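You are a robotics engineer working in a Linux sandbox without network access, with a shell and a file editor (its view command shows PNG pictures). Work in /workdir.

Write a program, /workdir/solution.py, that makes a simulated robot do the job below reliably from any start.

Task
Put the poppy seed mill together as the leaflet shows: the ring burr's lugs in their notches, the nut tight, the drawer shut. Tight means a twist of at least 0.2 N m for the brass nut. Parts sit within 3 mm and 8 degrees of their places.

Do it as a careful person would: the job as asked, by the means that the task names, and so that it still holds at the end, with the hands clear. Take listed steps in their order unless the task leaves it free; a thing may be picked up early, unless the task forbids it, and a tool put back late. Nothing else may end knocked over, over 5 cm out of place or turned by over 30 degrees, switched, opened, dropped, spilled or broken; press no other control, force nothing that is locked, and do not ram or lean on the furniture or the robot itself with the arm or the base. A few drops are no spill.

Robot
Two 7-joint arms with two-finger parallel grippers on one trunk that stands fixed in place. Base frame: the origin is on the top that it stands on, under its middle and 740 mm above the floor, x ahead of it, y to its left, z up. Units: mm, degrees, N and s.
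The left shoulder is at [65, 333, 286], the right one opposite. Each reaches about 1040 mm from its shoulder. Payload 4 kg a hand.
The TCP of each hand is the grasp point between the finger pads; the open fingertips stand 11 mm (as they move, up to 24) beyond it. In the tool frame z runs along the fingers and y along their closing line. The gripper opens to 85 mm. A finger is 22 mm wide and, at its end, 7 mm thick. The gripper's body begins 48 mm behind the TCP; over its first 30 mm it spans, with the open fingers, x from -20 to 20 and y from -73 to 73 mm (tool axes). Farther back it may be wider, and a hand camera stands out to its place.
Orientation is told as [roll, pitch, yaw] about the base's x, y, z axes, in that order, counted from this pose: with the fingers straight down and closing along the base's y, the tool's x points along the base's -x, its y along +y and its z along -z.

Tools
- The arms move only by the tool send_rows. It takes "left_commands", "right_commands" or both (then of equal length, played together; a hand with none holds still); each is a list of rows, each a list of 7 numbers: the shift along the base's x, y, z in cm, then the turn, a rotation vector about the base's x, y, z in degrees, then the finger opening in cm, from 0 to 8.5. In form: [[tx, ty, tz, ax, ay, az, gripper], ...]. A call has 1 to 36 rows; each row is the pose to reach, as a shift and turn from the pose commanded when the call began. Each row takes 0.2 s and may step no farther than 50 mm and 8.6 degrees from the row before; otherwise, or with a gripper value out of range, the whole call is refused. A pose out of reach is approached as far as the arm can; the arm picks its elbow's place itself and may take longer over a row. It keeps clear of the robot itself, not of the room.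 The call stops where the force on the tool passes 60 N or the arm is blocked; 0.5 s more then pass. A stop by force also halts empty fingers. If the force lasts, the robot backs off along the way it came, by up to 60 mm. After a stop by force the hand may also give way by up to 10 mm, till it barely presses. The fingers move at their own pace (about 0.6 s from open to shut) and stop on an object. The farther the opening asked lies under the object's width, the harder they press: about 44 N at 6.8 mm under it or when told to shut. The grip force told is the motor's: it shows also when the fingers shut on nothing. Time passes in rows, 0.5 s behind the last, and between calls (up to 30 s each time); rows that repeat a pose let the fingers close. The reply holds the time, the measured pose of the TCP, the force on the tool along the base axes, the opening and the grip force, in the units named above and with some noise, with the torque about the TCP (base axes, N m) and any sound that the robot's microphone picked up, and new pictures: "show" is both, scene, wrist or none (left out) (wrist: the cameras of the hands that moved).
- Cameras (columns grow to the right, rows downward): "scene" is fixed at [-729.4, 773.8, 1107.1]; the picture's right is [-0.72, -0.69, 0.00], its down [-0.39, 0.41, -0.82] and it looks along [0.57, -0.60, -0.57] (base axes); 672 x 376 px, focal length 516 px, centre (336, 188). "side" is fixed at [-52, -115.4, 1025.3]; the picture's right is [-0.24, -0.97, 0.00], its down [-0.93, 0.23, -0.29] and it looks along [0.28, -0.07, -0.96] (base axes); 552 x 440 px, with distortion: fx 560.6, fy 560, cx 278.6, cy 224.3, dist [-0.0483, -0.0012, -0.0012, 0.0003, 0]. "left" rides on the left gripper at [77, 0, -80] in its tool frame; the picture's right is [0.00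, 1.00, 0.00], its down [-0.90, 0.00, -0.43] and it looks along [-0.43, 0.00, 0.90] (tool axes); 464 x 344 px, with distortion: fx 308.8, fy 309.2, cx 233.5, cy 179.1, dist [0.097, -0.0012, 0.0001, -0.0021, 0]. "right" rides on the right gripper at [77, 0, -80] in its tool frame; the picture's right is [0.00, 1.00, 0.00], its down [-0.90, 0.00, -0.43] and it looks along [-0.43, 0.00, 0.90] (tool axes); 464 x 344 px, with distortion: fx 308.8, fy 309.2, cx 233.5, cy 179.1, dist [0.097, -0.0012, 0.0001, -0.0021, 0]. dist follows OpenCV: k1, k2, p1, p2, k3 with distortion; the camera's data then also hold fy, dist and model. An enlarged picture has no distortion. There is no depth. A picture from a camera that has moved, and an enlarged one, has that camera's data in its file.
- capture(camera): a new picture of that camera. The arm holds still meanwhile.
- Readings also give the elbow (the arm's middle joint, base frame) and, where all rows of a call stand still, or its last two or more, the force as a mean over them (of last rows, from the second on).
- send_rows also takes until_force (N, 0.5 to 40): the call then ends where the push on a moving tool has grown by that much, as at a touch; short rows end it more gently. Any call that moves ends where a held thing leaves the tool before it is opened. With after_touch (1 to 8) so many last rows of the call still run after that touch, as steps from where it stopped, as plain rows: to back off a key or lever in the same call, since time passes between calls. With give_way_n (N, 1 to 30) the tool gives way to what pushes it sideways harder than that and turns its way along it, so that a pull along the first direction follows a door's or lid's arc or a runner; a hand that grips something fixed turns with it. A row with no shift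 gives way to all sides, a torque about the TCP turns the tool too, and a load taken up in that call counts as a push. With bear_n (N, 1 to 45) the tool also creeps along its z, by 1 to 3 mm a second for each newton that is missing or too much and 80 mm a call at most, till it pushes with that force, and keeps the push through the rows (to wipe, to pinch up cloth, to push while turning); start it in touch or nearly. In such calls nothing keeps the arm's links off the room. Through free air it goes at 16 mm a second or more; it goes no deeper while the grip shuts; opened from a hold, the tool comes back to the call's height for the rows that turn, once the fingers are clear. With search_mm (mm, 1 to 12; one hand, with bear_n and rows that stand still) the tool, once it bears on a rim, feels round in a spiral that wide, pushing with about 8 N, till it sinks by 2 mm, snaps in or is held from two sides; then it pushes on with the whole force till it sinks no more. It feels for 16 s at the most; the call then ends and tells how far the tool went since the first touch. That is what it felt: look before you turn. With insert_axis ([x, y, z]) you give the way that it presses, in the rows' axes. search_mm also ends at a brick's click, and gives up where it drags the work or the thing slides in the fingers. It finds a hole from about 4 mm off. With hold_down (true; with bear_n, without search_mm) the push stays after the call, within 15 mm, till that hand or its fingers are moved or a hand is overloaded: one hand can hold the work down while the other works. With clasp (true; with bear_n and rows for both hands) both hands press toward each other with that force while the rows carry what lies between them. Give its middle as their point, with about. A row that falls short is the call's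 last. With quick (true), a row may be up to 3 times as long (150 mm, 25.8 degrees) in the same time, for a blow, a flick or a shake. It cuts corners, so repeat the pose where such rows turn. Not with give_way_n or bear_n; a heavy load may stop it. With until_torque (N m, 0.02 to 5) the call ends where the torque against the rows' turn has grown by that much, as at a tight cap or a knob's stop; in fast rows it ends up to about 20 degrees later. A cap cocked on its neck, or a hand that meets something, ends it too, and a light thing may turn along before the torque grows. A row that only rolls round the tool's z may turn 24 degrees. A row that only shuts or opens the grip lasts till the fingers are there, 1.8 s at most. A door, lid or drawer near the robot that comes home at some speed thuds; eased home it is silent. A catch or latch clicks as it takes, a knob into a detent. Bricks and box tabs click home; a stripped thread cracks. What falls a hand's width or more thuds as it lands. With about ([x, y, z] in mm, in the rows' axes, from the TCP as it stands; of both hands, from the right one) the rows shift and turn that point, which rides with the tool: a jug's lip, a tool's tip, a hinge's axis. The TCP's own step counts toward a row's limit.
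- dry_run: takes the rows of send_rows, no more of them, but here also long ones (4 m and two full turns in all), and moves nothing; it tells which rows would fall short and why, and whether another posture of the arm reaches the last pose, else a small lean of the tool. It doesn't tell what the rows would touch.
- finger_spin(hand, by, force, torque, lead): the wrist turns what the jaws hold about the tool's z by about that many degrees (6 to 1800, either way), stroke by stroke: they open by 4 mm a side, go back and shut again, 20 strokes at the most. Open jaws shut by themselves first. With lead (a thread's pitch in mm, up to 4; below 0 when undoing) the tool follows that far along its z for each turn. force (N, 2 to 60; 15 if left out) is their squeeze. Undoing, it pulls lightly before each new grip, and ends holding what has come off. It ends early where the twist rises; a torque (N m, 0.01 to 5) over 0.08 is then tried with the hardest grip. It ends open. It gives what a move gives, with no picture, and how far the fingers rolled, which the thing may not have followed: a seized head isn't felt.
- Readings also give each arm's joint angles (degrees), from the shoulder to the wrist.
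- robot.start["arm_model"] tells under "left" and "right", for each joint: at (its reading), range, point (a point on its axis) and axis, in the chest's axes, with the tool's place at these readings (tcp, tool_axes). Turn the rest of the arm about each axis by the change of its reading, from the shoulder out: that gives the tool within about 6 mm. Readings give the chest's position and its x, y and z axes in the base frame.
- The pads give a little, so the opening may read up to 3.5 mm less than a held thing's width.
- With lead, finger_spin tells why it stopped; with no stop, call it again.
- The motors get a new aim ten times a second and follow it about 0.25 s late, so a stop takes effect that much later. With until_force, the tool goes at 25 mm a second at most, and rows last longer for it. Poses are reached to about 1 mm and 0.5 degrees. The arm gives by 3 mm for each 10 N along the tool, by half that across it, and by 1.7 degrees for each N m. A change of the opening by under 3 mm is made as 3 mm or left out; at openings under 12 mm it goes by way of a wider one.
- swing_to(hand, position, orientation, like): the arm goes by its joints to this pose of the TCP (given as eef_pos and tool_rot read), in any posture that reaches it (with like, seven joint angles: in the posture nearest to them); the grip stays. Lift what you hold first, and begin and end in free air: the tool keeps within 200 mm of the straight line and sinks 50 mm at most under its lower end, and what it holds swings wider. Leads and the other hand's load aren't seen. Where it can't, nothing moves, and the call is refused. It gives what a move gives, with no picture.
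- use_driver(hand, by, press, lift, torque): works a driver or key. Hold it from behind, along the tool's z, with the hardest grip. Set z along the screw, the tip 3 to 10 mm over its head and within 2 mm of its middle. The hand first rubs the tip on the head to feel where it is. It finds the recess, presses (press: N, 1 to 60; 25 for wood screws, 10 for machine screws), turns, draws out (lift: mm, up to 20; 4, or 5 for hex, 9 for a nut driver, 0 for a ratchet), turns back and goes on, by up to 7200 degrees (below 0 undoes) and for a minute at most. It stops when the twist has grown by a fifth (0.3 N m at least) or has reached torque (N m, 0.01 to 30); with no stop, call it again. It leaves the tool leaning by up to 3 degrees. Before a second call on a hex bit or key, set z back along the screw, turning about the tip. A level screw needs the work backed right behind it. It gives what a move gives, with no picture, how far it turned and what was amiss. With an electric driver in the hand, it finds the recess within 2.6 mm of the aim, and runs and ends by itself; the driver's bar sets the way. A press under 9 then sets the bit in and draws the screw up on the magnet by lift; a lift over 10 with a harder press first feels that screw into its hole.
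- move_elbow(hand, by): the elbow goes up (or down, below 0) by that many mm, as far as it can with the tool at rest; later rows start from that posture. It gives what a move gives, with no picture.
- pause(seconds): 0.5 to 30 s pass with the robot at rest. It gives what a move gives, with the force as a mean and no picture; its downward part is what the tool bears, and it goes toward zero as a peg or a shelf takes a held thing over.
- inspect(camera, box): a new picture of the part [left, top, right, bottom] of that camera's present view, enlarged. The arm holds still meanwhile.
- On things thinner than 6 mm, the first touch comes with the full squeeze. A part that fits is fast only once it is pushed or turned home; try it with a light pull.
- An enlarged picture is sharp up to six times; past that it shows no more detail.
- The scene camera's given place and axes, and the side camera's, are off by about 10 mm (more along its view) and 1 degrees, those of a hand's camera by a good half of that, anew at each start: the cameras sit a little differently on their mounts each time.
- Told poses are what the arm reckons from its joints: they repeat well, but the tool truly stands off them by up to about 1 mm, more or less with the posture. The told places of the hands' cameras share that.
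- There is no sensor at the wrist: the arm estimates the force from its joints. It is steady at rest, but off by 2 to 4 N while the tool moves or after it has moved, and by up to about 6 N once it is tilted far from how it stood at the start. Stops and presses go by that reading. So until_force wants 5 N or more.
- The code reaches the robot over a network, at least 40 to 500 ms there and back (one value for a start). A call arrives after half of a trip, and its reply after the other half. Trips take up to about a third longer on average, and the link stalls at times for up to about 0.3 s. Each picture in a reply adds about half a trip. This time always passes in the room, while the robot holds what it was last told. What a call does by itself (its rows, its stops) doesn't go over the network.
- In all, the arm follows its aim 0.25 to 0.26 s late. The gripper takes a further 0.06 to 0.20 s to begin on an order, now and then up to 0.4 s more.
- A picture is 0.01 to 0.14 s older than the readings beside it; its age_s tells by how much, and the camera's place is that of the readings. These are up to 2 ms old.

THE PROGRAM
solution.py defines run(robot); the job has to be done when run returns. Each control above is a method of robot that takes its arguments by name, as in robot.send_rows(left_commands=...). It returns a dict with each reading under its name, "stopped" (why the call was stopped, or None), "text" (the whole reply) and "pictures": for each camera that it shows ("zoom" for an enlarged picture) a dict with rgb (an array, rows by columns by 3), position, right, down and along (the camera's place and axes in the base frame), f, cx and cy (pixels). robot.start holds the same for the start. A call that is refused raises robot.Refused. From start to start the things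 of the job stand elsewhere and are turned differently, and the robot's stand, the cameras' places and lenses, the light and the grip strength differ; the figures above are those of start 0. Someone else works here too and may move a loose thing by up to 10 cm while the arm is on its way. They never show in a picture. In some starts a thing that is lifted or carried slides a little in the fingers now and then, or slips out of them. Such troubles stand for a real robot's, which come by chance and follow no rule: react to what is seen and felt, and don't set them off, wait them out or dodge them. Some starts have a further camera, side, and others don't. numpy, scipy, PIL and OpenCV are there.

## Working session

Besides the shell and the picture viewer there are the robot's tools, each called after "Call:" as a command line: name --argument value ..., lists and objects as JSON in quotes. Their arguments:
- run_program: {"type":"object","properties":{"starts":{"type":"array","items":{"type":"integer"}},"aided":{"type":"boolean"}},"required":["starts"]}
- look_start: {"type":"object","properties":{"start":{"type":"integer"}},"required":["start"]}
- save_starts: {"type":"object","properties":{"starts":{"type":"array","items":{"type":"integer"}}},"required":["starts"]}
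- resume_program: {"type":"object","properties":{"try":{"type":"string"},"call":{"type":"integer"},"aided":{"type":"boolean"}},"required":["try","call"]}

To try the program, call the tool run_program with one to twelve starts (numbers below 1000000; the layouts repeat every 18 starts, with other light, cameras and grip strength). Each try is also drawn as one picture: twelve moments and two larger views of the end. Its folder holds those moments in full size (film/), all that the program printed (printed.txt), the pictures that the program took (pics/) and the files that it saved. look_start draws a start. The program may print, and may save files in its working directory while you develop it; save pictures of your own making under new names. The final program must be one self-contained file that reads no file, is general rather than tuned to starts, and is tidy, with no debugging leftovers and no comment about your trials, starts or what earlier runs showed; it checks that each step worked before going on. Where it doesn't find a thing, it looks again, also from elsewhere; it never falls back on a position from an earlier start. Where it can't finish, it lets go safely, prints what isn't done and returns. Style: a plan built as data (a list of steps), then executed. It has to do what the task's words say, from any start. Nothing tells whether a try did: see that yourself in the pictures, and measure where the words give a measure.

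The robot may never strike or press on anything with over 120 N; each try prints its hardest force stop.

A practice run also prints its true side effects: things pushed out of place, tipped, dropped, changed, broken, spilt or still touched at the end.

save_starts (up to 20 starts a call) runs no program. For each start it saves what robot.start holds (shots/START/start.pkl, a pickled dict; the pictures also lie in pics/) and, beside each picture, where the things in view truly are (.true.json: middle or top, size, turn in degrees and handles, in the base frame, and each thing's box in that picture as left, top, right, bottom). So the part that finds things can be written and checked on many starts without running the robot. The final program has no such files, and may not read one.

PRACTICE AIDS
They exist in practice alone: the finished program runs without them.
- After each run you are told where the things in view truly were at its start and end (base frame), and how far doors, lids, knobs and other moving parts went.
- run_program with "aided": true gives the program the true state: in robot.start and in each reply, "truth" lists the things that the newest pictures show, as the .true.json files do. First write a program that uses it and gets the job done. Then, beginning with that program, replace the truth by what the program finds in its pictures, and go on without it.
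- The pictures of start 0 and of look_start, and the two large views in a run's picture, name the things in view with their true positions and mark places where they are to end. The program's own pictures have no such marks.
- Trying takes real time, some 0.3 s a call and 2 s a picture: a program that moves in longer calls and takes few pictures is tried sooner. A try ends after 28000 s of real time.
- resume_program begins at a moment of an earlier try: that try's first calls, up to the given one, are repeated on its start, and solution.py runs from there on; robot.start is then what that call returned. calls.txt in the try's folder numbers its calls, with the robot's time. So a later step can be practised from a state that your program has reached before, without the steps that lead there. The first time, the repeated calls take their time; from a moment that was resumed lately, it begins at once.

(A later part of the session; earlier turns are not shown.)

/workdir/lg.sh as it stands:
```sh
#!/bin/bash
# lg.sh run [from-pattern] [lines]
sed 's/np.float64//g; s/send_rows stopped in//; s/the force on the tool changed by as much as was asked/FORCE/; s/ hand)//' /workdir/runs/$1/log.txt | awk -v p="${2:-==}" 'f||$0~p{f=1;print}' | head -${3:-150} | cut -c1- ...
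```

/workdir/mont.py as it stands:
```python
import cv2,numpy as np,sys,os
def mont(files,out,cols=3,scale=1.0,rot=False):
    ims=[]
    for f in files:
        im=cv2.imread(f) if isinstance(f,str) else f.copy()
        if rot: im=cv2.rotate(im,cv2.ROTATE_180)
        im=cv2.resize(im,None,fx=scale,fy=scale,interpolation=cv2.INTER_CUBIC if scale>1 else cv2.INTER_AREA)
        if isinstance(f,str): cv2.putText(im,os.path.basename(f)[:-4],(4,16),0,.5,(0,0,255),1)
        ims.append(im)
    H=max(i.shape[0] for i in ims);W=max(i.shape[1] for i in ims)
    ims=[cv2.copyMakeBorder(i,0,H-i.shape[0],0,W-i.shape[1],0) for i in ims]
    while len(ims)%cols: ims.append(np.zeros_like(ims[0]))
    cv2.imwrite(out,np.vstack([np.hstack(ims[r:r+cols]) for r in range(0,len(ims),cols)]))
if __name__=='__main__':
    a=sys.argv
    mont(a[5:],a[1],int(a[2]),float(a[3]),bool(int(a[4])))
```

```bash
cd /workdir && ./lg.sh 030_start371 'put the drawer in' 48; echo; ./lg.sh 030_start361 'screw the nut' 32
```

```text
== #330 t806 put the drawer in its opening cpu 86
take #330 t806 seed drawer left cost 4.7 lean 0
  detect 061_l seed drawer ([217.2, -266.3, -0.0, -126.4], 0.95)
  detect 062_l seed drawer ([217.3, -266.2, -0.0, -126.4], 0.96)
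  push 063_l seed drawer [0.5, -0.5, 0.3] 0.9
  slide 064_l seed drawer [0.3, 0.0, 0.0, -0.0, -0.0, -0.0] 0.9 w 58.0
  taken #343 t840 w 58.0 38.1 in hand [1.1, -0.2, -0.8, 0.2, -0.1, 0.6]
    #347  row 14 (left: FORCE
  feel #347 t854 left [-0.5, -0.0, -4.1] part [-194.0, 152.7, 0.1, -0.0, 0.2, -36.4] F [-0.1, 1.4, 1.8]
set down #349 t856 1
take #349 t856 seed drawer left cost 3.2 lean 25
  detect 065_l seed drawer ([226.8, -291.7, 0.0, -36.2], 0.95)
  detect 066_l seed drawer ([226.9, -291.7, 0.0, -36.3], 0.95)
  push 067_l seed drawer [-0.8, -0.1, 0.2] 0.93
  slide 068_l seed drawer [-0.3, -0.4, -0.0, -0.0, -0.0, -0.2] 0.91 w 8.1
  taken #363 t882 w 8.1 37.8 in hand [0.2, 0.4, 0.5, 0.0, 0.2, 0.3]
  slide 069_l seed drawer [-0.3, -0.6, -0.0, -0.0, -0.0, -0.0] 0.91 w 8.1
  feel #368 t897 left [-0.5, -0.7, -0.1] part [-151.4, 0.5, 9.7, -0.2, -0.1, 0.0] F [-0.9, 1.1, 0.4]
  feel #372 t900 left [-0.6, 0.5, -0.4] part [-144.4, -0.6, 10.0, -0.1, -0.0, -0.0] F [-1.6, 0.0, 0.6]
  slide 070_l seed drawer [-0.4, -0.6, 0.0, 0.1, 0.0, -0.1] 0.93 w 8.1
  mill 071_l [0.0, 0.0, 0.0, 0.0, 0.0, -0.0]
  feel #378 t907 left [-0.3, 0.4, -0.7] part [-114.0, -0.6, 10.2, -0.2, 0.4, 0.1] F [-2.1, 1.6, -0.8]
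  mill 072_l [0.3, -0.1, -0.1, 0.0, 0.0, -0.0]
  along 072_l seed drawer [-113.1, 0.3, 2.2, 0.4, -5.7, -0.5] 0.0
!! #384 t919 put the drawer in its opening: the seed drawer is not on its seat
  mill 073_l [0.2, 0.1, -0.1, 0.0, 0.0, -0.0]
  along 073_l seed drawer [-113.6, -0.6, 0.5, 0.0, -6.7, -0.1] 0.88
== #389 t930 push the drawer shut cpu 113
  mill 074_r [0.2, -0.8, 0.2, 0.0, 0.0, 0.2]
  along 074_r seed drawer [-49.9, -0.9, 8.5, 0.2, 0.3, 0.1] 0.73
!! #405 t988 The mill is put together.
end #407 t998 cpu 119

== #250 t455 screw the nut tight cpu 68
  roll #258 t472 False J [58.8, -84.9]
  roll #267 t505 False J [58.9, -84.8]
  roll #276 t537 False J [58.7, -85.0]
  roll #285 t565 False J [58.5, -85.8]
  roll #294 t593 False J [58.4, -85.3]
  roll #303 t620 False J [58.2, -86.1]
    #311  row 14 (right: the torque grew by the amount asked; the commanded pose is now the measured one
  roll #312 t645 True J [22.9, 29.6]
    #319 finger_spin fingers rolled: 120.0 | strokes: 2
    #326 finger_spin fingers rolled: 30.0 | strokes: 1
  roll #333 t702 False J [58.9, -85.4]
  roll #342 t733 False J [58.7, -84.9]
    #349 finger_spin fingers rolled: 120.0 | strokes: 2
    #356 finger_spin fingers rolled: 1.0 | strokes: 2 | stopped: the twist at the wrist rose to the torque asked for
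  mill 062_r [0.4, 0.0, -0.1, 0.0, 0.0, -0.1]
  along 062_r brass nut [0.8, 0.2, 140.1, 0.1, -3.2, -0.1] 0.78
== #359 t788 put the drawer in its opening cpu 69
take #359 t788 seed drawer left cost 1.4 lean 12
  detect 063_l seed drawer ([233.6, -24.8, 0.1, 67.3], 0.94)
  detect 064_l seed drawer ([233.5, -24.5, 0.1, 67.3], 0.95)
  push 065_l seed drawer [0.1, -0.6, 0.3] 0.9
  slide 066_l seed drawer [0.1, 0.0, 0.0, 0.0, -0.0, 0.0] 0.9 w 58.0
  taken #374 t816 w 58.0 23.0 in hand [-0.1, -0.4, 0.2, -0.1, 0.0, 0.2]
  slide 067_l seed drawer [-0.8, 0.2, -0.0, 0.0, 0.0, -0.0] 0.86 w 58.0
  feel #378 t831 left [-0.4, -0.2, -0.8] part [-151.7, 0.1, 10.4, -0.1, 0.1, -0.0] F [0.5, -1.6, -0.8]
  feel #382 t834 left [-0.7, -0.0, 0.3] part [-144.3, 0.2, 9.2, 0.3, -0.1, 0.0] F [-0.6, -2.6, -1.4]
  slide 068_l seed drawer [-0.6, 0.4, 0.0, 0.0, 0.0, -0.1] 0.9 w 58.0
  mill 069_l [0.0, 0.0, 0.0, 0.0, 0.0, 0.0]
  feel #388 t840 left [-0.2, -0.7, 0.9] part [-113.6, 0.5, 8.5, -0.2, -0.3, 0.1] F [-0.9, -0.8, -1.4]
  mill 070_l [0.6, -0.4, 0.1, 0.0, 0.0, 0.0]
  along 070_l seed drawer [-113.5, -0.6, 0.6, -0.1, -6.9, 0.2] 0.92
```

```bash
cd /workdir && python3 fits.py 030_start366 3 0.9 064_r 065_r 067_r 068_r 069_r 070_r && cp v/a.png v/b.png && python3 fits.py 030_start371 2 1.2 072_l 073_l; cat src/c_vision.py
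```

```text
# ------------------------------------------------------------------------------------ vision

LEAST_SWING, LEAST_SLIDE = 2.0, 1.8   # smaller moves in the fingers are within the error of one view
TIPPED = 20.0                       # a part that leans by more lies on its side


def sample(image, pixels):
    """Bilinear samples of an image at pixels (..., 2)."""
    flat = pixels.reshape(len(pixels), -1, 2).astype(np.float32)
    values = cv2.remap(image, flat, None, cv2.INTER_LINEAR, borderMode=cv2.BORDER_REPLICATE)
    return values.reshape(*pixels.shape[:-1], -1)


def edge_field(tones):
    """Edge directions as doubled angles, of length 1 on a clear edge and near 0 in the grain."""
    dx, dy = cv2.Scharr(tones, -1, 1, 0) / 32, cv2.Scharr(tones, -1, 0, 1) / 32
    xx, yy, xy = (dx * dx).sum(2), (dy * dy).sum(2), (dx * dy).sum(2)
    energy = xx + yy
    grain = 5 * np.median(energy[energy > 0]) + 2e-5 if energy.any() else 1.0
    return np.dstack([xx - yy, 2 * xy]) / (energy + grain)[..., None]


def doubled(normals):
    return np.stack([normals[..., 0] ** 2 - normals[..., 1] ** 2,
                     2 * normals[..., 0] * normals[..., 1]], -1)


@dataclass
class Camera:
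    """A hand camera: where it is told to sit on the tool, and how far it truly sits off that."""
    on_tool: np.ndarray
    error: np.ndarray = field(default_factory=lambda: np.zeros(6))
    calibrated: bool = False


def picture_pose(picture):
    axes = np.array([picture["right"], picture["down"], picture["along"]]).T
    return frame(picture["position"], Rotation.from_matrix(axes).as_matrix())


def stitched(tiles):
    """One picture made of overlapping enlargements from one place, evened out in exposure."""
    focal = tiles[0]["f"]
    spans = [(np.array([[0, 0], t["rgb"].shape[1::-1]]) - [t["cx"], t["cy"]]) * focal / t["f"]
             for t in tiles]
    low, high = np.min(spans, (0, 1)), np.max(spans, (0, 1))
    size = tuple(np.floor(high - low).astype(int))
    whole, filled = np.zeros((*size[::-1], 3), np.float32), np.zeros(size[::-1], bool)
    for tile, span in zip(tiles, spans):
        scale = focal / tile["f"]
        warp = np.c_[scale * np.eye(2), span[0] - low + (scale - 1) / 2]
        piece = cv2.warpAffine(tile["rgb"].astype(np.float32), warp, size,
                               borderMode=cv2.BORDER_REPLICATE)
        covers = cv2.warpAffine(np.ones(tile["rgb"].shape[:2], np.float32), warp, size) > 0.99
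        shared = covers & filled
        if shared.any():
            piece *= np.median((whole[shared] + 1) / (piece[shared] + 1), axis=0)
        whole[~filled] = piece[~filled]
        filled |= covers
    return {**tiles[0], "rgb": whole, "f": focal, "cx": -low[0], "cy": -low[1]}


class View:
    """An undistorted picture from a hand camera; `fingers` are the bodies that block it."""

    def __init__(self, picture, camera, fingers=()):
        self.rgb = np.asarray(picture["rgb"], np.float32)
        self.focal, self.centre = picture["f"], np.array([picture["cx"], picture["cy"]]) - 0.5
        self.told, self.camera, self.fingers = picture_pose(picture), camera, list(fingers)

    @property
    def pose(self):
        return self.told @ nudge(self.camera.error)

    @cached_property
    def logs(self):
        return np.log(cv2.GaussianBlur(self.rgb, (0, 0), 0.8) + 12)

    @cached_property
    def tones(self):
        """Brightness and three channels of colour, all free of the exposure."""
        light = self.logs.mean(2, keepdims=True)
        return np.dstack([light, 1.5 * (self.logs - light)])

    @cached_property
    def hues(self):
        """Redness, yellowness and brightness, with the colour cast of the greys taken out."""
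        hues = np.dstack([-np.diff(self.logs, axis=2), self.tones[..., 0]])
        pale = hues[::4, ::4].reshape(-1, 3)
        pale = pale[(np.abs(pale[:, :2]).max(1) < 0.16) & (pale[:, 2] >= np.median(pale[:, 2]))]
        if len(pale) > 200:
            hues[..., :2] -= np.median(pale[:, :2], axis=0)
        return hues

    @cached_property
    def field(self):
        return edge_field(self.tones)

    def project(self, points, pose=None):
        pose = self.pose if pose is None else pose
        local = (points - pose[:3, 3]) @ pose[:3, :3]
        return local[..., :2] / np.maximum(local[..., 2:], 1) * self.focal + self.centre

    def scale(self, point):
        """Pixels per mm at a point."""
        return self.focal / np.linalg.norm(point - self.pose[:3, 3])

    def frames(self, pixels):
        return ((pixels > 2) & (pixels < np.array(self.rgb.shape[1::-1]) - 3)).all(-1)

    def sees(self, points, bodies=()):
        """Which points lie in the picture, hidden neither by the bodies nor by the fingers."""
        rays = self.pose[:3, 3] - points
        near = points[:, None] + unit(rays)[:, None] * np.geomspace(0.8, 110, 50)[:, None]
        far = self.pose[:3, 3] - unit(rays)[:, None] * np.arange(70, 150, 4.0)[:, None]
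        beyond = np.arange(70, 150, 4.0) > np.linalg.norm(rays, axis=1)[:, None]
        return (self.frames(self.project(points)) & (distance_to(bodies, near).min(1) > -0.5)
                & ((distance_to(self.fingers, far) > 1.0) | beyond).all(1))

    def from_above(self, image, z, corner, size, step):
        """The image laid on the level z; pixel (i, j) lies at x, y = corner + step * (i, j)."""
        pose = self.pose
        lens = np.array([[self.focal, 0, self.centre[0]], [0, self.focal, self.centre[1]], [0, 0, 1]])
        plane = np.c_[[step, 0, 0], [0, step, 0], np.r_[corner, z] - pose[:3, 3]]
        warp = lens @ pose[:3, :3].T @ plane
        flags = cv2.INTER_LINEAR | cv2.WARP_INVERSE_MAP
        covered = cv2.warpPerspective(np.ones(image.shape[:2], np.uint8), warp, size,
                                      flags=cv2.WARP_INVERSE_MAP)
        return cv2.warpPerspective(image, warp, size, flags=flags, borderMode=cv2.BORDER_REPLICATE), covered

    def footprint(self, z):
        """The lowest and highest x, y that the picture shows on the level z."""
        pose, (height, width) = self.pose, self.rgb.shape[:2]
        corners = (np.array([[0, 0], [width, 0], [0, height], [width, height]]) - self.centre) / self.focal
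        rays = unit(np.c_[corners, np.ones(4)] @ pose[:3, :3].T)
        points = pose[:2, 3] + rays[:, :2] * (pose[2, 3] - z) / np.maximum(-rays[:, 2:], 0.35)
        return points.min(0), points.max(0)


def visible_edges(view, shape, pose, others=()):
    edges = shape.outline(carry(invert(pose), view.pose[None, :3, 3])[0])
    return edges[view.sees(carry(pose, edges[:, :3]), [(pose, shape.solids), *others])]


def edges_in_picture(view, edges, pose):
    """Pixels and unit normals of edge samples, for one pose or for many."""
    pixels = view.project(carry(pose, edges[:, :3]))
    along = view.project(carry(pose, edges[:, :3] + 0.1 * edges[:, 3:])) - pixels
    return pixels, unit(along[..., ::-1] * [1, -1])


def agreement(view, edges, poses, slack=0.3):
    """How well the picture shows the edges at each pose: 1 for all of them, 0 by chance."""
    if len(edges) < 12:
        return np.zeros(len(poses))
    pixels, normals = edges_in_picture(view, edges, poses)
    reach = max(0.5, slack * view.scale(poses[0, :3, 3]))
    found = [(sample(view.field, pixels + side * reach * normals) * doubled(normals)).sum(-1)
             for side in (-1, 0, 1)]
    return np.max(found, 0).mean(1)


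def match_edges(view, edges, pose, reach):
    """Look for each edge sample within reach (mm); gives the samples, pixels and normals found."""
    pixels, normals = edges_in_picture(view, edges, pose)
    span = max(2, round(reach * view.scale(pose[:3, 3])))
    across = np.arange(-span - 1, span + 1.1, 0.5)
    strip = (pixels[:, None, None] + normals[:, None, None] * across[:, None, None]
             + (normals[:, ::-1] * [1, -1])[:, None, None] * np.arange(-2, 3)[:, None])
    profile = sample(view.tones, strip).mean(2)
    slope = np.linalg.norm(profile[:, 2:] - profile[:, :-2], axis=2)
    before, peak, after, across = slope[:, :-2], slope[:, 1:-1], slope[:, 2:], across[2:-2]
    merit = ((peak > before) & (peak >= after)) * np.sqrt(peak) * np.exp(-0.8 * (across / span) ** 2)
    rows, best = np.arange(len(edges)), merit.argmax(1)
    before, peak, after = before[rows, best], peak[rows, best], after[rows, best]
    offset = across[best] + 0.25 * np.clip((before - after) / np.minimum(before - 2 * peak + after, -1e-6), -2, 2)
    good = (peak > 0.02) & (merit[rows, best] > 0)
    return edges[good], (pixels + offset[:, None] * normals)[good], normals[good]


def misfit(view, matches, pose, eye=None):
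    """Distances in mm from the matched samples to their edges in the picture."""
    edges, pixels, normals = matches
    return ((view.project(carry(pose, edges[:, :3]), eye) - pixels) * normals).sum(1) / view.scale(pose[:3, 3])


def solve(residuals, start, spread, tolerance):
    """Robust least squares; each unknown is expected within its spread of zero (0 fixes it)."""
    values, spread = np.array(start, float), np.asarray(spread, float)
    free = np.flatnonzero(spread)
    prior = (0.5 / spread[free]) ** 2
    for _ in range(3):
        errors = residuals(values)
        slopes = np.array([residuals(values + 1e-3 * step) - errors
                           for step in np.eye(len(values))[free]]) / 1e-3
        weighted = slopes / (1 + (errors / tolerance) ** 2)
        values[free] -= np.linalg.solve(weighted @ slopes.T + np.diag(prior),
                                        weighted @ errors + prior * values[free])
    return values


def refine(view, shape, pose, spread, reaches=(2.5, 1.5, 0.8, 0.5), about=None, others=(), start=None):
    """Fit a pose to the picture's edges by a nudge in the frame `about`; gives it and its score."""
    about = pose if about is None else about
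    rest, values = invert(about) @ pose, np.zeros(6) if start is None else start

    def nudged(vector):
        return about @ nudge(vector) @ rest

    for index, reach in enumerate(reaches):
        if index % 2 == 0:
            edges = visible_edges(view, shape, nudged(values), others)
        if len(edges) < 12:
            return pose, 0.0
        matches = match_edges(view, edges, nudged(values), reach)
        values = solve(lambda v: misfit(view, matches, nudged(v)), values, spread, reach / 4)
    return nudged(values), agreement(view, edges, nudged(values)[None])[0]


def refine_best(view, shape, poses, spread, about, others, doubts=0.0):
    """Refine the one of many neighbouring poses that best agrees with the picture."""
    scores = agreement(view, visible_edges(view, shape, poses[len(poses) // 2], others), poses, 0.6)
    return refine(view, shape, poses[(scores - doubts).argmax()], spread, (1.5, 1.0, 0.7, 0.5), about, others)


def has_colour(colour, red, yellow, light):
    """Test hues; light is the brightness relative to the table round about."""
    grey = (np.abs(red) < 0.13) & (yellow > -0.26) & (yellow < 0.15)
    return {"green": (red < -0.1) & (yellow > -0.08),
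            "wood": (red > 0.09) & (yellow > 0.08) & (yellow < 2.2 * red + 0.1),
            "brass": (yellow > 0.22) & (red > -0.05) & (yellow > 1.5 * red),
            "steel": grey, "white": grey & (light > 0.03), "table": grey & (light > -0.33),
            "dim": grey & (light < -0.12), "dark": light < -0.45}[colour]


def colour_match(view, shape, pose, others=()):
    """The least share of a colour patch that shows its colour."""
    around = view.project(carry(pose, circle(shape.size + 9, 0, 32, *shape.middle[:2])[:, :3]))
    table = np.percentile(sample(view.hues, around)[:, 2], 60)
    shares = []
    for colour, patch in shape.colours:
        points = carry(pose, patch[:, :3])
        points = points[view.sees(points + 0.3 * UP, [(pose, shape.solids), *others])]
        if len(points) >= 3:
            red, yellow, light = sample(view.hues, view.project(points)).T
            shares.append(has_colour(colour, red, yellow, light - table).mean())
    return min(shares, default=0.0)


def face_candidates(view, shape, z, count):
    """Scores and upright poses on the level z at which the shape's face best matches the picture."""
    level, step = z + np.median(shape.face[:, 2]), np.clip(shape.size / 40, 0.6, 1.2)
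    low, high = view.footprint(level)
    half = int((np.abs(shape.face[:, :2] - shape.middle[:2]).max() * 1.45) / step) + 2
    size = tuple(((high - low) / step).astype(int) + 1)
    blur = max(0.3, 0.5 * step * view.scale(np.r_[(low + high) / 2, level]))
    tones, covered = view.from_above(cv2.GaussianBlur(view.tones, (0, 0), blur), level, low, size, step)
    directions = cv2.GaussianBlur(edge_field(tones * covered[..., None]), (0, 0), 0.8)
    directions *= cv2.erode(covered, np.ones((5, 5)))[..., None]
    directions = cv2.copyMakeBorder(directions, *[half] * 4, cv2.BORDER_CONSTANT)

    def template(yaw):
        rotation, image = turn("z", yaw)[:2, :2], np.zeros((2 * half + 1, 2 * half + 1, 2), np.float32)
        spots = np.round((shape.face[:, :2] - shape.middle[:2]) @ rotation.T / step).astype(int) + half
        np.add.at(image, (spots[:, 1], spots[:, 0]), -doubled(shape.face[:, 3:5] @ rotation.T))
        return image / len(spots)

    poses = []
    for yaws in np.arange(0, 360, 4).reshape(3, -1) if shape.face_period else [[0]]:
        scores = np.array([cv2.matchTemplate(directions, template(yaw), cv2.TM_CCORR) for yaw in yaws])
        best = scores.max(0)
        for _ in range(count):
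            _, score, _, (i, j) = cv2.minMaxLoc(best)
            if score < 0.2:
                break
            cv2.circle(best, (i, j), int(0.5 * shape.size / step), -1, -1)
            poses.append((score, shift(*(low + step * np.array([i, j])), z)
                          @ turn("z", yaws[scores[:, j, i].argmax()]) @ shift(-shape.middle[0])))
    return poses


def best_heading(view, shape, pose, others=()):
    """The pose turned so that the details off its face match best."""
    poses = np.array([pose @ turn("z", yaw) for yaw in np.arange(0, shape.period, 1.5)])
    pixels, normals = edges_in_picture(view, shape.edges, poses)
    found = (sample(view.field, pixels) * doubled(normals)).sum(-1)
    for first in range(0, len(poses), 6):
        some = poses[min(first + 3, len(poses) - 1)]
        found[first:first + 6] *= view.sees(carry(some, shape.edges[:, :3]), [(some, shape.solids), *others])
    return poses[found.sum(1).argmax()]


def detect(view, shape, others=(), count=6):
    """Where the shape stands on the table: (pose, score), or None if the view does not show it."""
    spread = [20, 20, 0.1 if view.camera.calibrated else 15, 0, 0, 10 if shape.period else 0]
    face, found = replace(shape, edges=shape.edges[:0], flanks=[]), []
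    levels = [0] if view.camera.calibrated else range(-30, 31, 6)
    candidates = [item for z in levels for item in face_candidates(view, shape, z, count)
                  if colour_match(view, shape, item[1], others) > 0.3]
    for _, pose in sorted(candidates, key=lambda item: -item[0])[:count]:
        pose, _ = refine(view, face, pose, [*spread[:5], 10 if shape.face_period else 0], others=others)
        if shape.period and not shape.face_period:
            pose = best_heading(view, shape, pose, others)
        pose, score = refine(view, shape, pose, spread, (1.8, 1.2, 0.8, 0.5), others=others)
        shown = view.sees(carry(pose, shape.face[:, :3]), others).mean()
        colour = colour_match(view, shape, pose, others)
        if score > 0.45 and colour > 0.55 and shown > 0.4:
            found.append((pose, score * colour * (0.5 + 0.5 * shown)))
    return max(found, key=lambda item: item[1], default=None)


def follow_push(view, shape, pose, pivot, others, reach=4.0):
    """The pose and score of a part that may have been shifted level, or turned about a point."""
    about, steps = frame(pivot), np.arange(-reach, reach + 0.1)
    yaws = np.arange(-15, 15.1) if shape.period or lean(pose) > TIPPED else [0]
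    turned = np.array([about @ turn("z", yaw) @ invert(about) @ pose for yaw in yaws])
    poses = np.concatenate([moved(turned, (x, y, 0)) for x in steps for y in steps])
    return refine_best(view, shape, poses, [2, 2, 0.2, 0, 0, 2 * (len(yaws) > 1)], about, others)


def detect_tipped(view, shape, others):
    """Where the shape lies on its side: (pose, score), or None if the view does not show it."""
    def colour(pose):
        return min(has_colour(name, *sample(view.hues, view.project(carry(pose, core[:, :3]))).T).mean()
                   for name, core in shape.cores)

    found = []
    for rest in shape.rests:
        for _, spot in face_candidates(view, shape.lying(rest), 0, 4):
            if colour(spot @ rest) > 0.3:
                pose, score = follow_push(view, shape, spot @ rest, spot[:3, 3], others, 8)
                if score > 0.45 and colour(pose) > 0.55:
                    found.append((pose, score * colour(pose)))
    return max(found, key=lambda item: item[1], default=None)


def follow_slide(view, shape, pose, pads, others):
    """The pose and score of a held part, which may have swung or sunk between the pads."""
    spread = np.array([1, 1, 0, 0.3, 0, 0.5])
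    still = refine(view, shape, pose, spread, (2.0, 1.2, 0.8, 0.5), pads, others)
    sinks, swings = np.arange(-1, 12.1), np.arange(-24, 24.1, 1.5)
    swung = np.array([pads @ turn("y", swing) @ invert(pads) @ pose for swing in swings])
    slid = refine_best(view, shape, np.concatenate([moved(swung, -sink * UP) for sink in sinks]),
                       spread + [0, 0, 0, 0, 1, 0], pads, others,
                       np.add.outer(np.abs(sinks) / 150, np.abs(swings) / 200).ravel())
    change = invert(pads) @ slid[0] @ invert(pose) @ pads
    clear = lean(change) > LEAST_SWING or np.linalg.norm(change[:3, 3]) > LEAST_SLIDE
    return slid if clear and slid[1] > still[1] + 0.08 else still


def find_along(view, shape, poses, others):
    """The pose and score of a part that is at one of the poses, or near it."""
    def score(pose):
        return agreement(view, visible_edges(view, shape, pose, others), pose[None], 0.7)[0]

    pose = max(poses, key=score)
    if shape.period and not shape.face_period:
        pose = best_heading(view, shape, pose, others)
    pose, fit = refine(view, shape, pose, [1, 1, 1.5, 1.5, 3, 3 if shape.period else 0], others=others)
    return pose, fit * colour_match(view, replace(shape, colours=shape.colours[:1]), pose, others)


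def leaflet_foot(views, mill):
    """The foot of the leaflet's easel in the mill's frame: the nearest long edge behind the mill."""
    edge = lines([(0, -150, 2), (0, 150, 2)], 60)
    for distance in np.arange(68, 140, 1.0):
        poses = np.array([mill @ shift(distance) @ turn("z", yaw) for yaw in np.arange(-8, 8.1, 0.5)])
        for view in views:
            shown = edge[view.sees(carry(mill @ shift(distance), edge[:, :3]), [(mill, MILL.solids)])]
            scores = agreement(view, shown, poses)
            if len(shown) > 30 and scores.max() > 0.65:
                return invert(mill) @ poses[scores.argmax()]
    return None


def calibrate(sightings, mill, doubt):
    """Find a camera's mounting error and the mill's pose from (view, pose seen in it) pairs."""
    camera, mill = sightings[0][0].camera, moved(mill, -mill[2, 3] * UP)
    values, spread = np.r_[camera.error, np.zeros(6)], [6, 6, 12, 0.7, 0.7, 0.7, doubt, doubt, 0, 0, 0, 5]

    def residuals(vector):
        return np.concatenate([misfit(view, found, mill @ nudge(vector[6:]), view.told @ nudge(vector[:6]))
                               for (view, _), found in zip(sightings, matches)])

    for reach in (2.0, 1.5, 1.0, 0.6):
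        matches = [match_edges(view, visible_edges(view, MILL, pose), pose, min(reach, 1.2))
                   for view, pose in sightings]
        values = solve(residuals, values, spread, 2 * reach if reach == 2 else reach / 4)
        camera.error = values[:6]
        sightings = [(view, mill @ nudge(values[6:])) for view, _ in sightings]
    return sightings[0][1], np.median(np.abs(residuals(values)))
```

View /workdir/v/b.png

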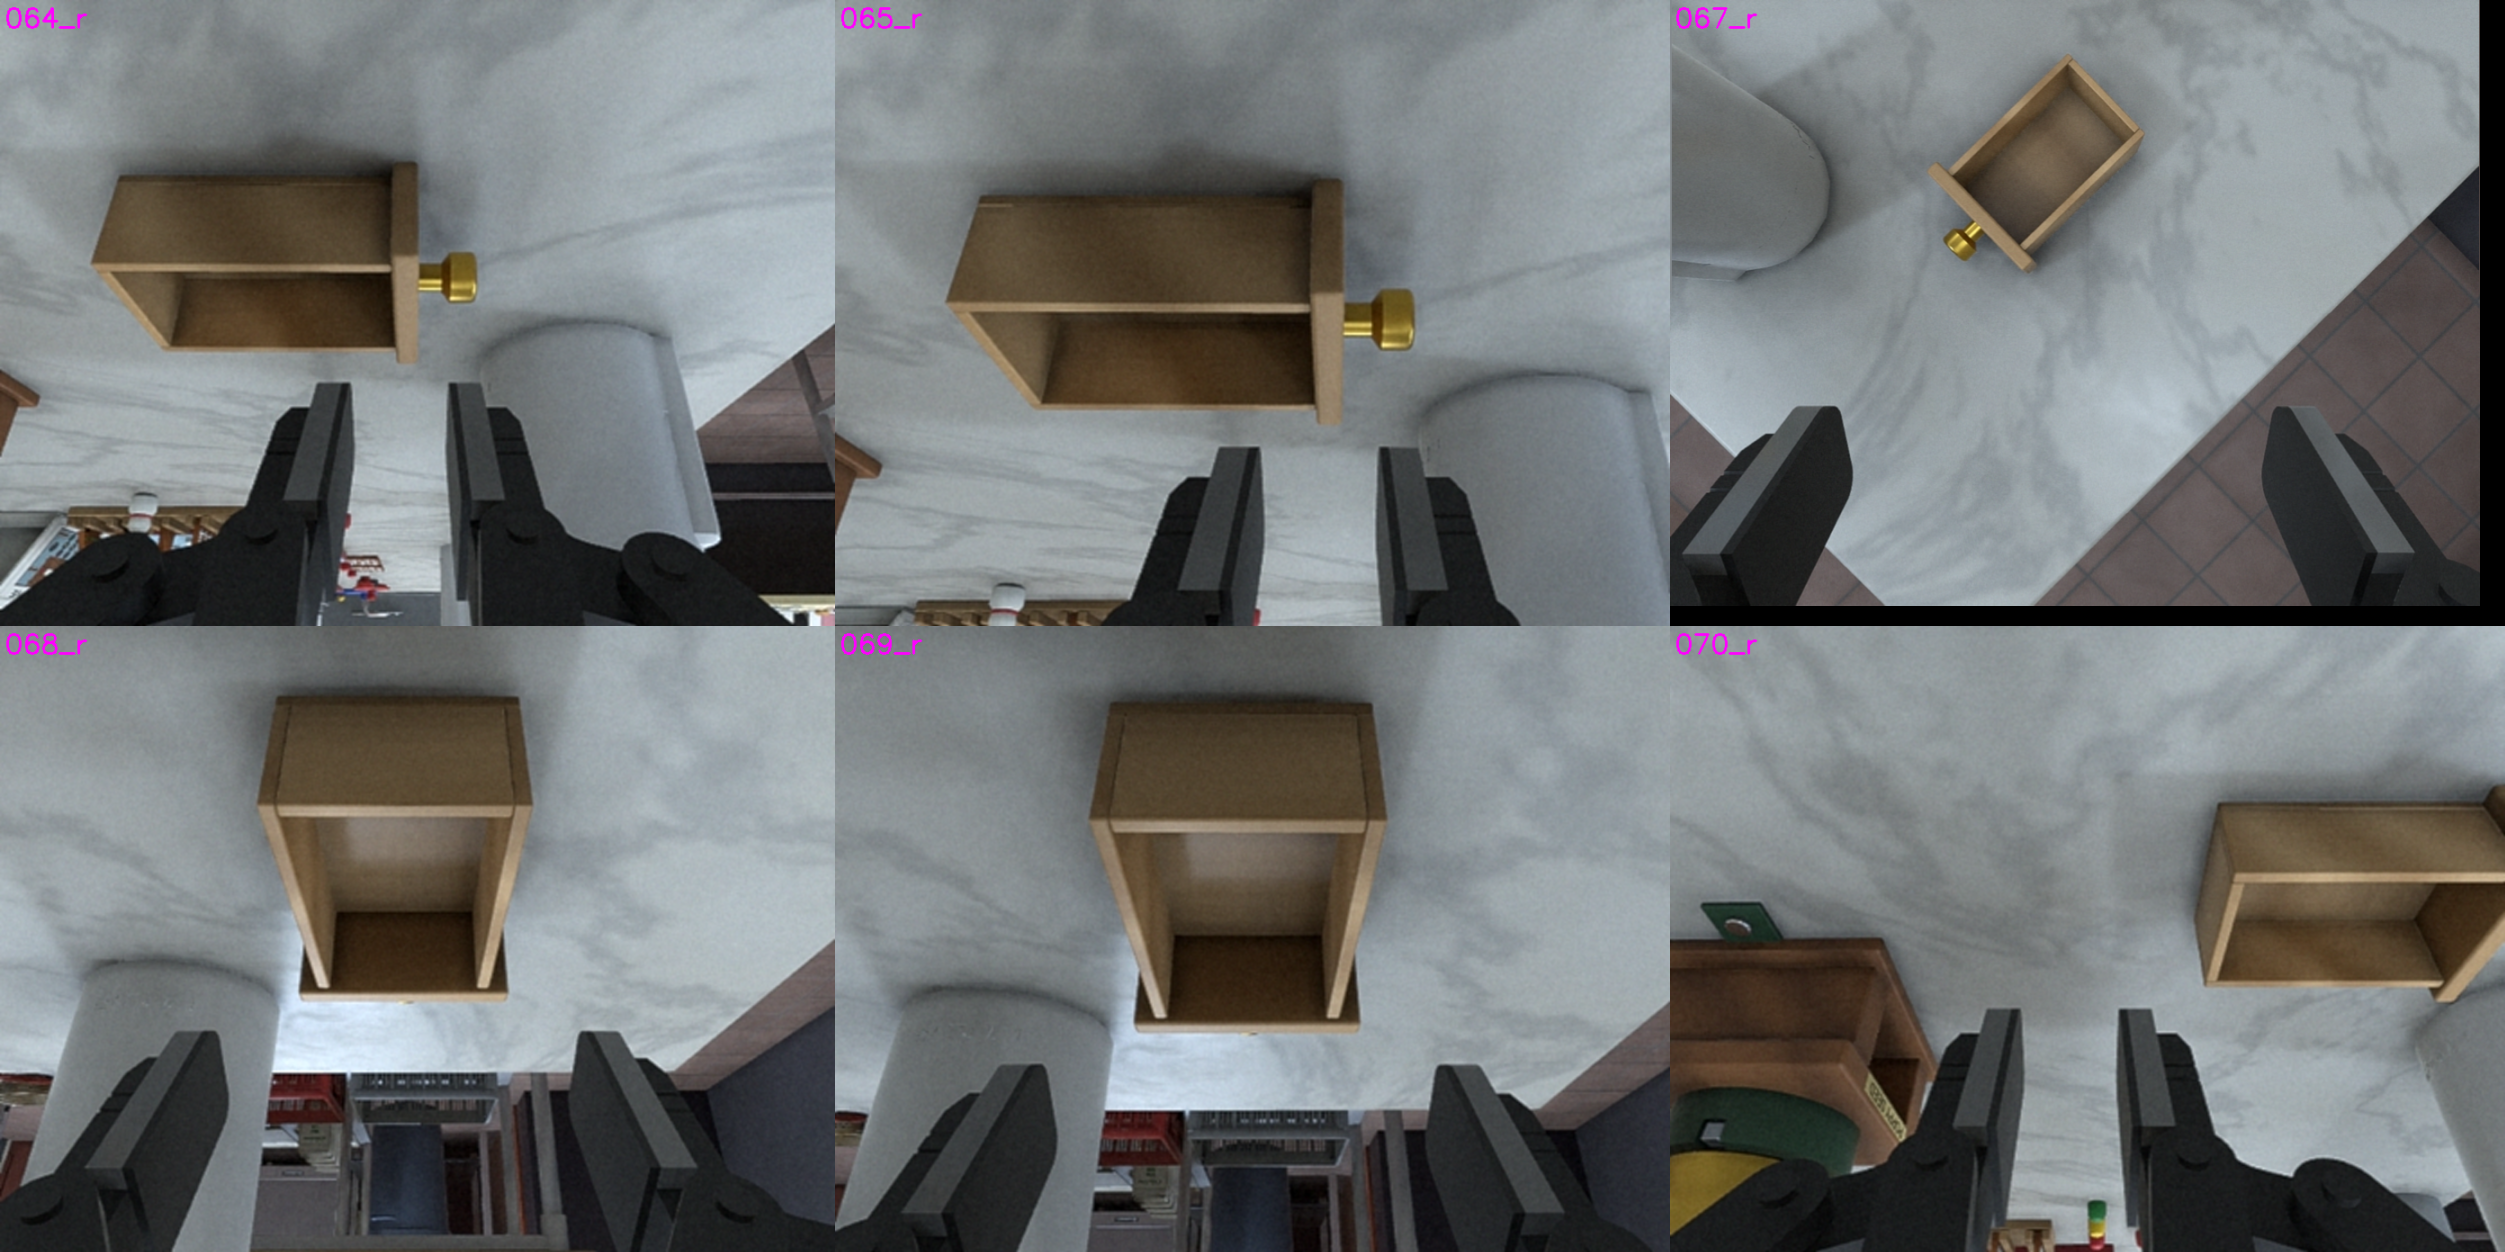

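View /workdir/v/a.png

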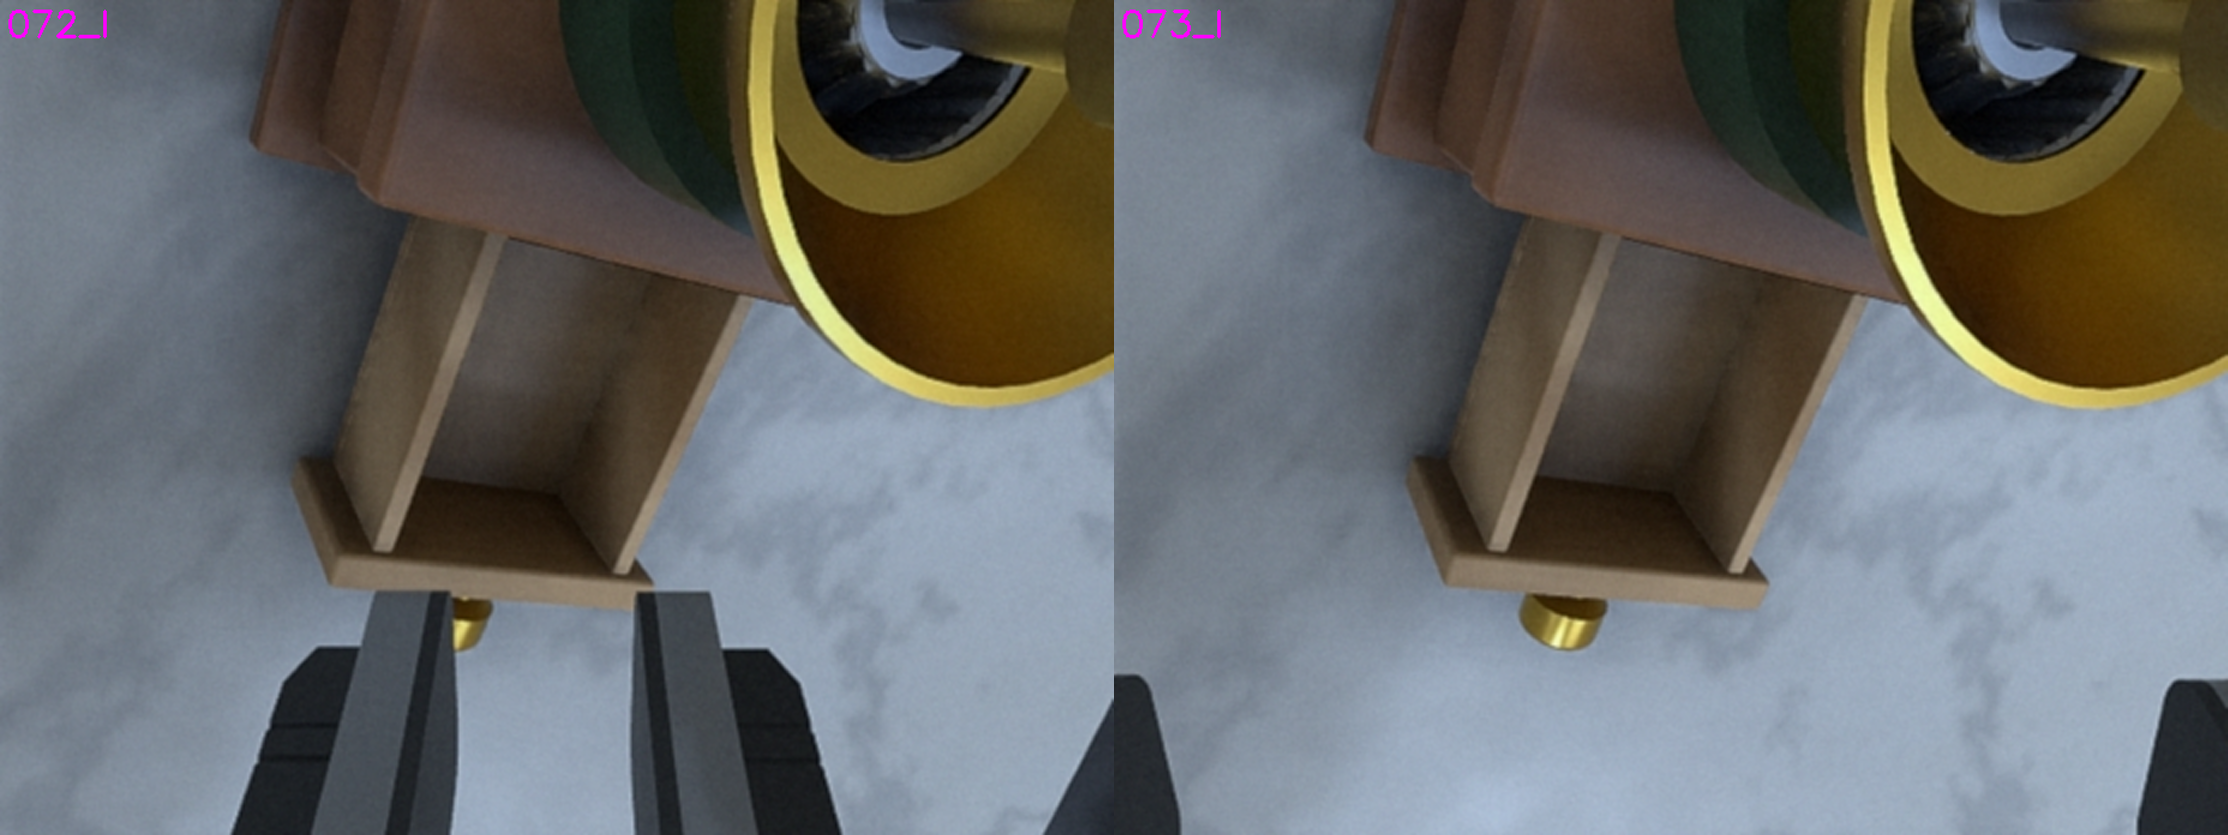

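```bash
cd /workdir && cat fits.py | head -40; python3 fits.py 030_start370 3 0.62 033_l 034_l 036_l 035_l 037_l 055_l
```

```text
"""fits.py run cols scale tag[:fn] ...  -> v/a.png with the recorded fits drawn"""
import sys; sys.path.insert(0,'/workdir')
from dev import *
from mont import mont
SH={s.name:s for s in PARTS+[MILL]}
def calls(run): return pickle.load(open(f'/workdir/runs/{run}/fits.pkl','rb'))
def vw(run,tag):
    import glob
    return load(glob.glob(f'/workdir/runs/{run}/v{tag[:3]}_*.pkl')[0])
def oth(c): return [(p,SH[n].solids) for p,n in c['others']]
def draw(v,items,label=''):
    im=np.clip(v.rgb,0,255).astype(np.uint8)[:,:,::-1].copy(); k=2 if im.shape[1]<600 else 1
    im=cv2.resize(im,None,fx=k,fy=k,interpolation=cv2.INTER_CUBIC)
    for sh,pose,others in items:
        e=visible_edges(v,sh,pose,others)
        for u,w in v.project(carry(pose,e[:,:3])): cv2.circle(im,(int((u+.5)*k*16-8),int((w+.5)*k*16-8)),28,(0,0,255),-1,cv2.LINE_AA,4)
    cv2.putText(im,label,(5,30),0,1,(255,0,255),2); return im
if __name__=='__main__':
    ims=[]; run=sys.argv[1]
    for t in sys.argv[4:]:
        if ':' in t: run,t=t.split(':')
        C=calls(run); v=vw(run,t)
        ims.append(draw(v,[(SH[c['shape']],c['result'][0],oth(c)) for c in C if c['view'][:3]==t and c['result']],t))
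    mont(ims,'v/a.png',int(sys.argv[2]),float(sys.argv[3]))
```

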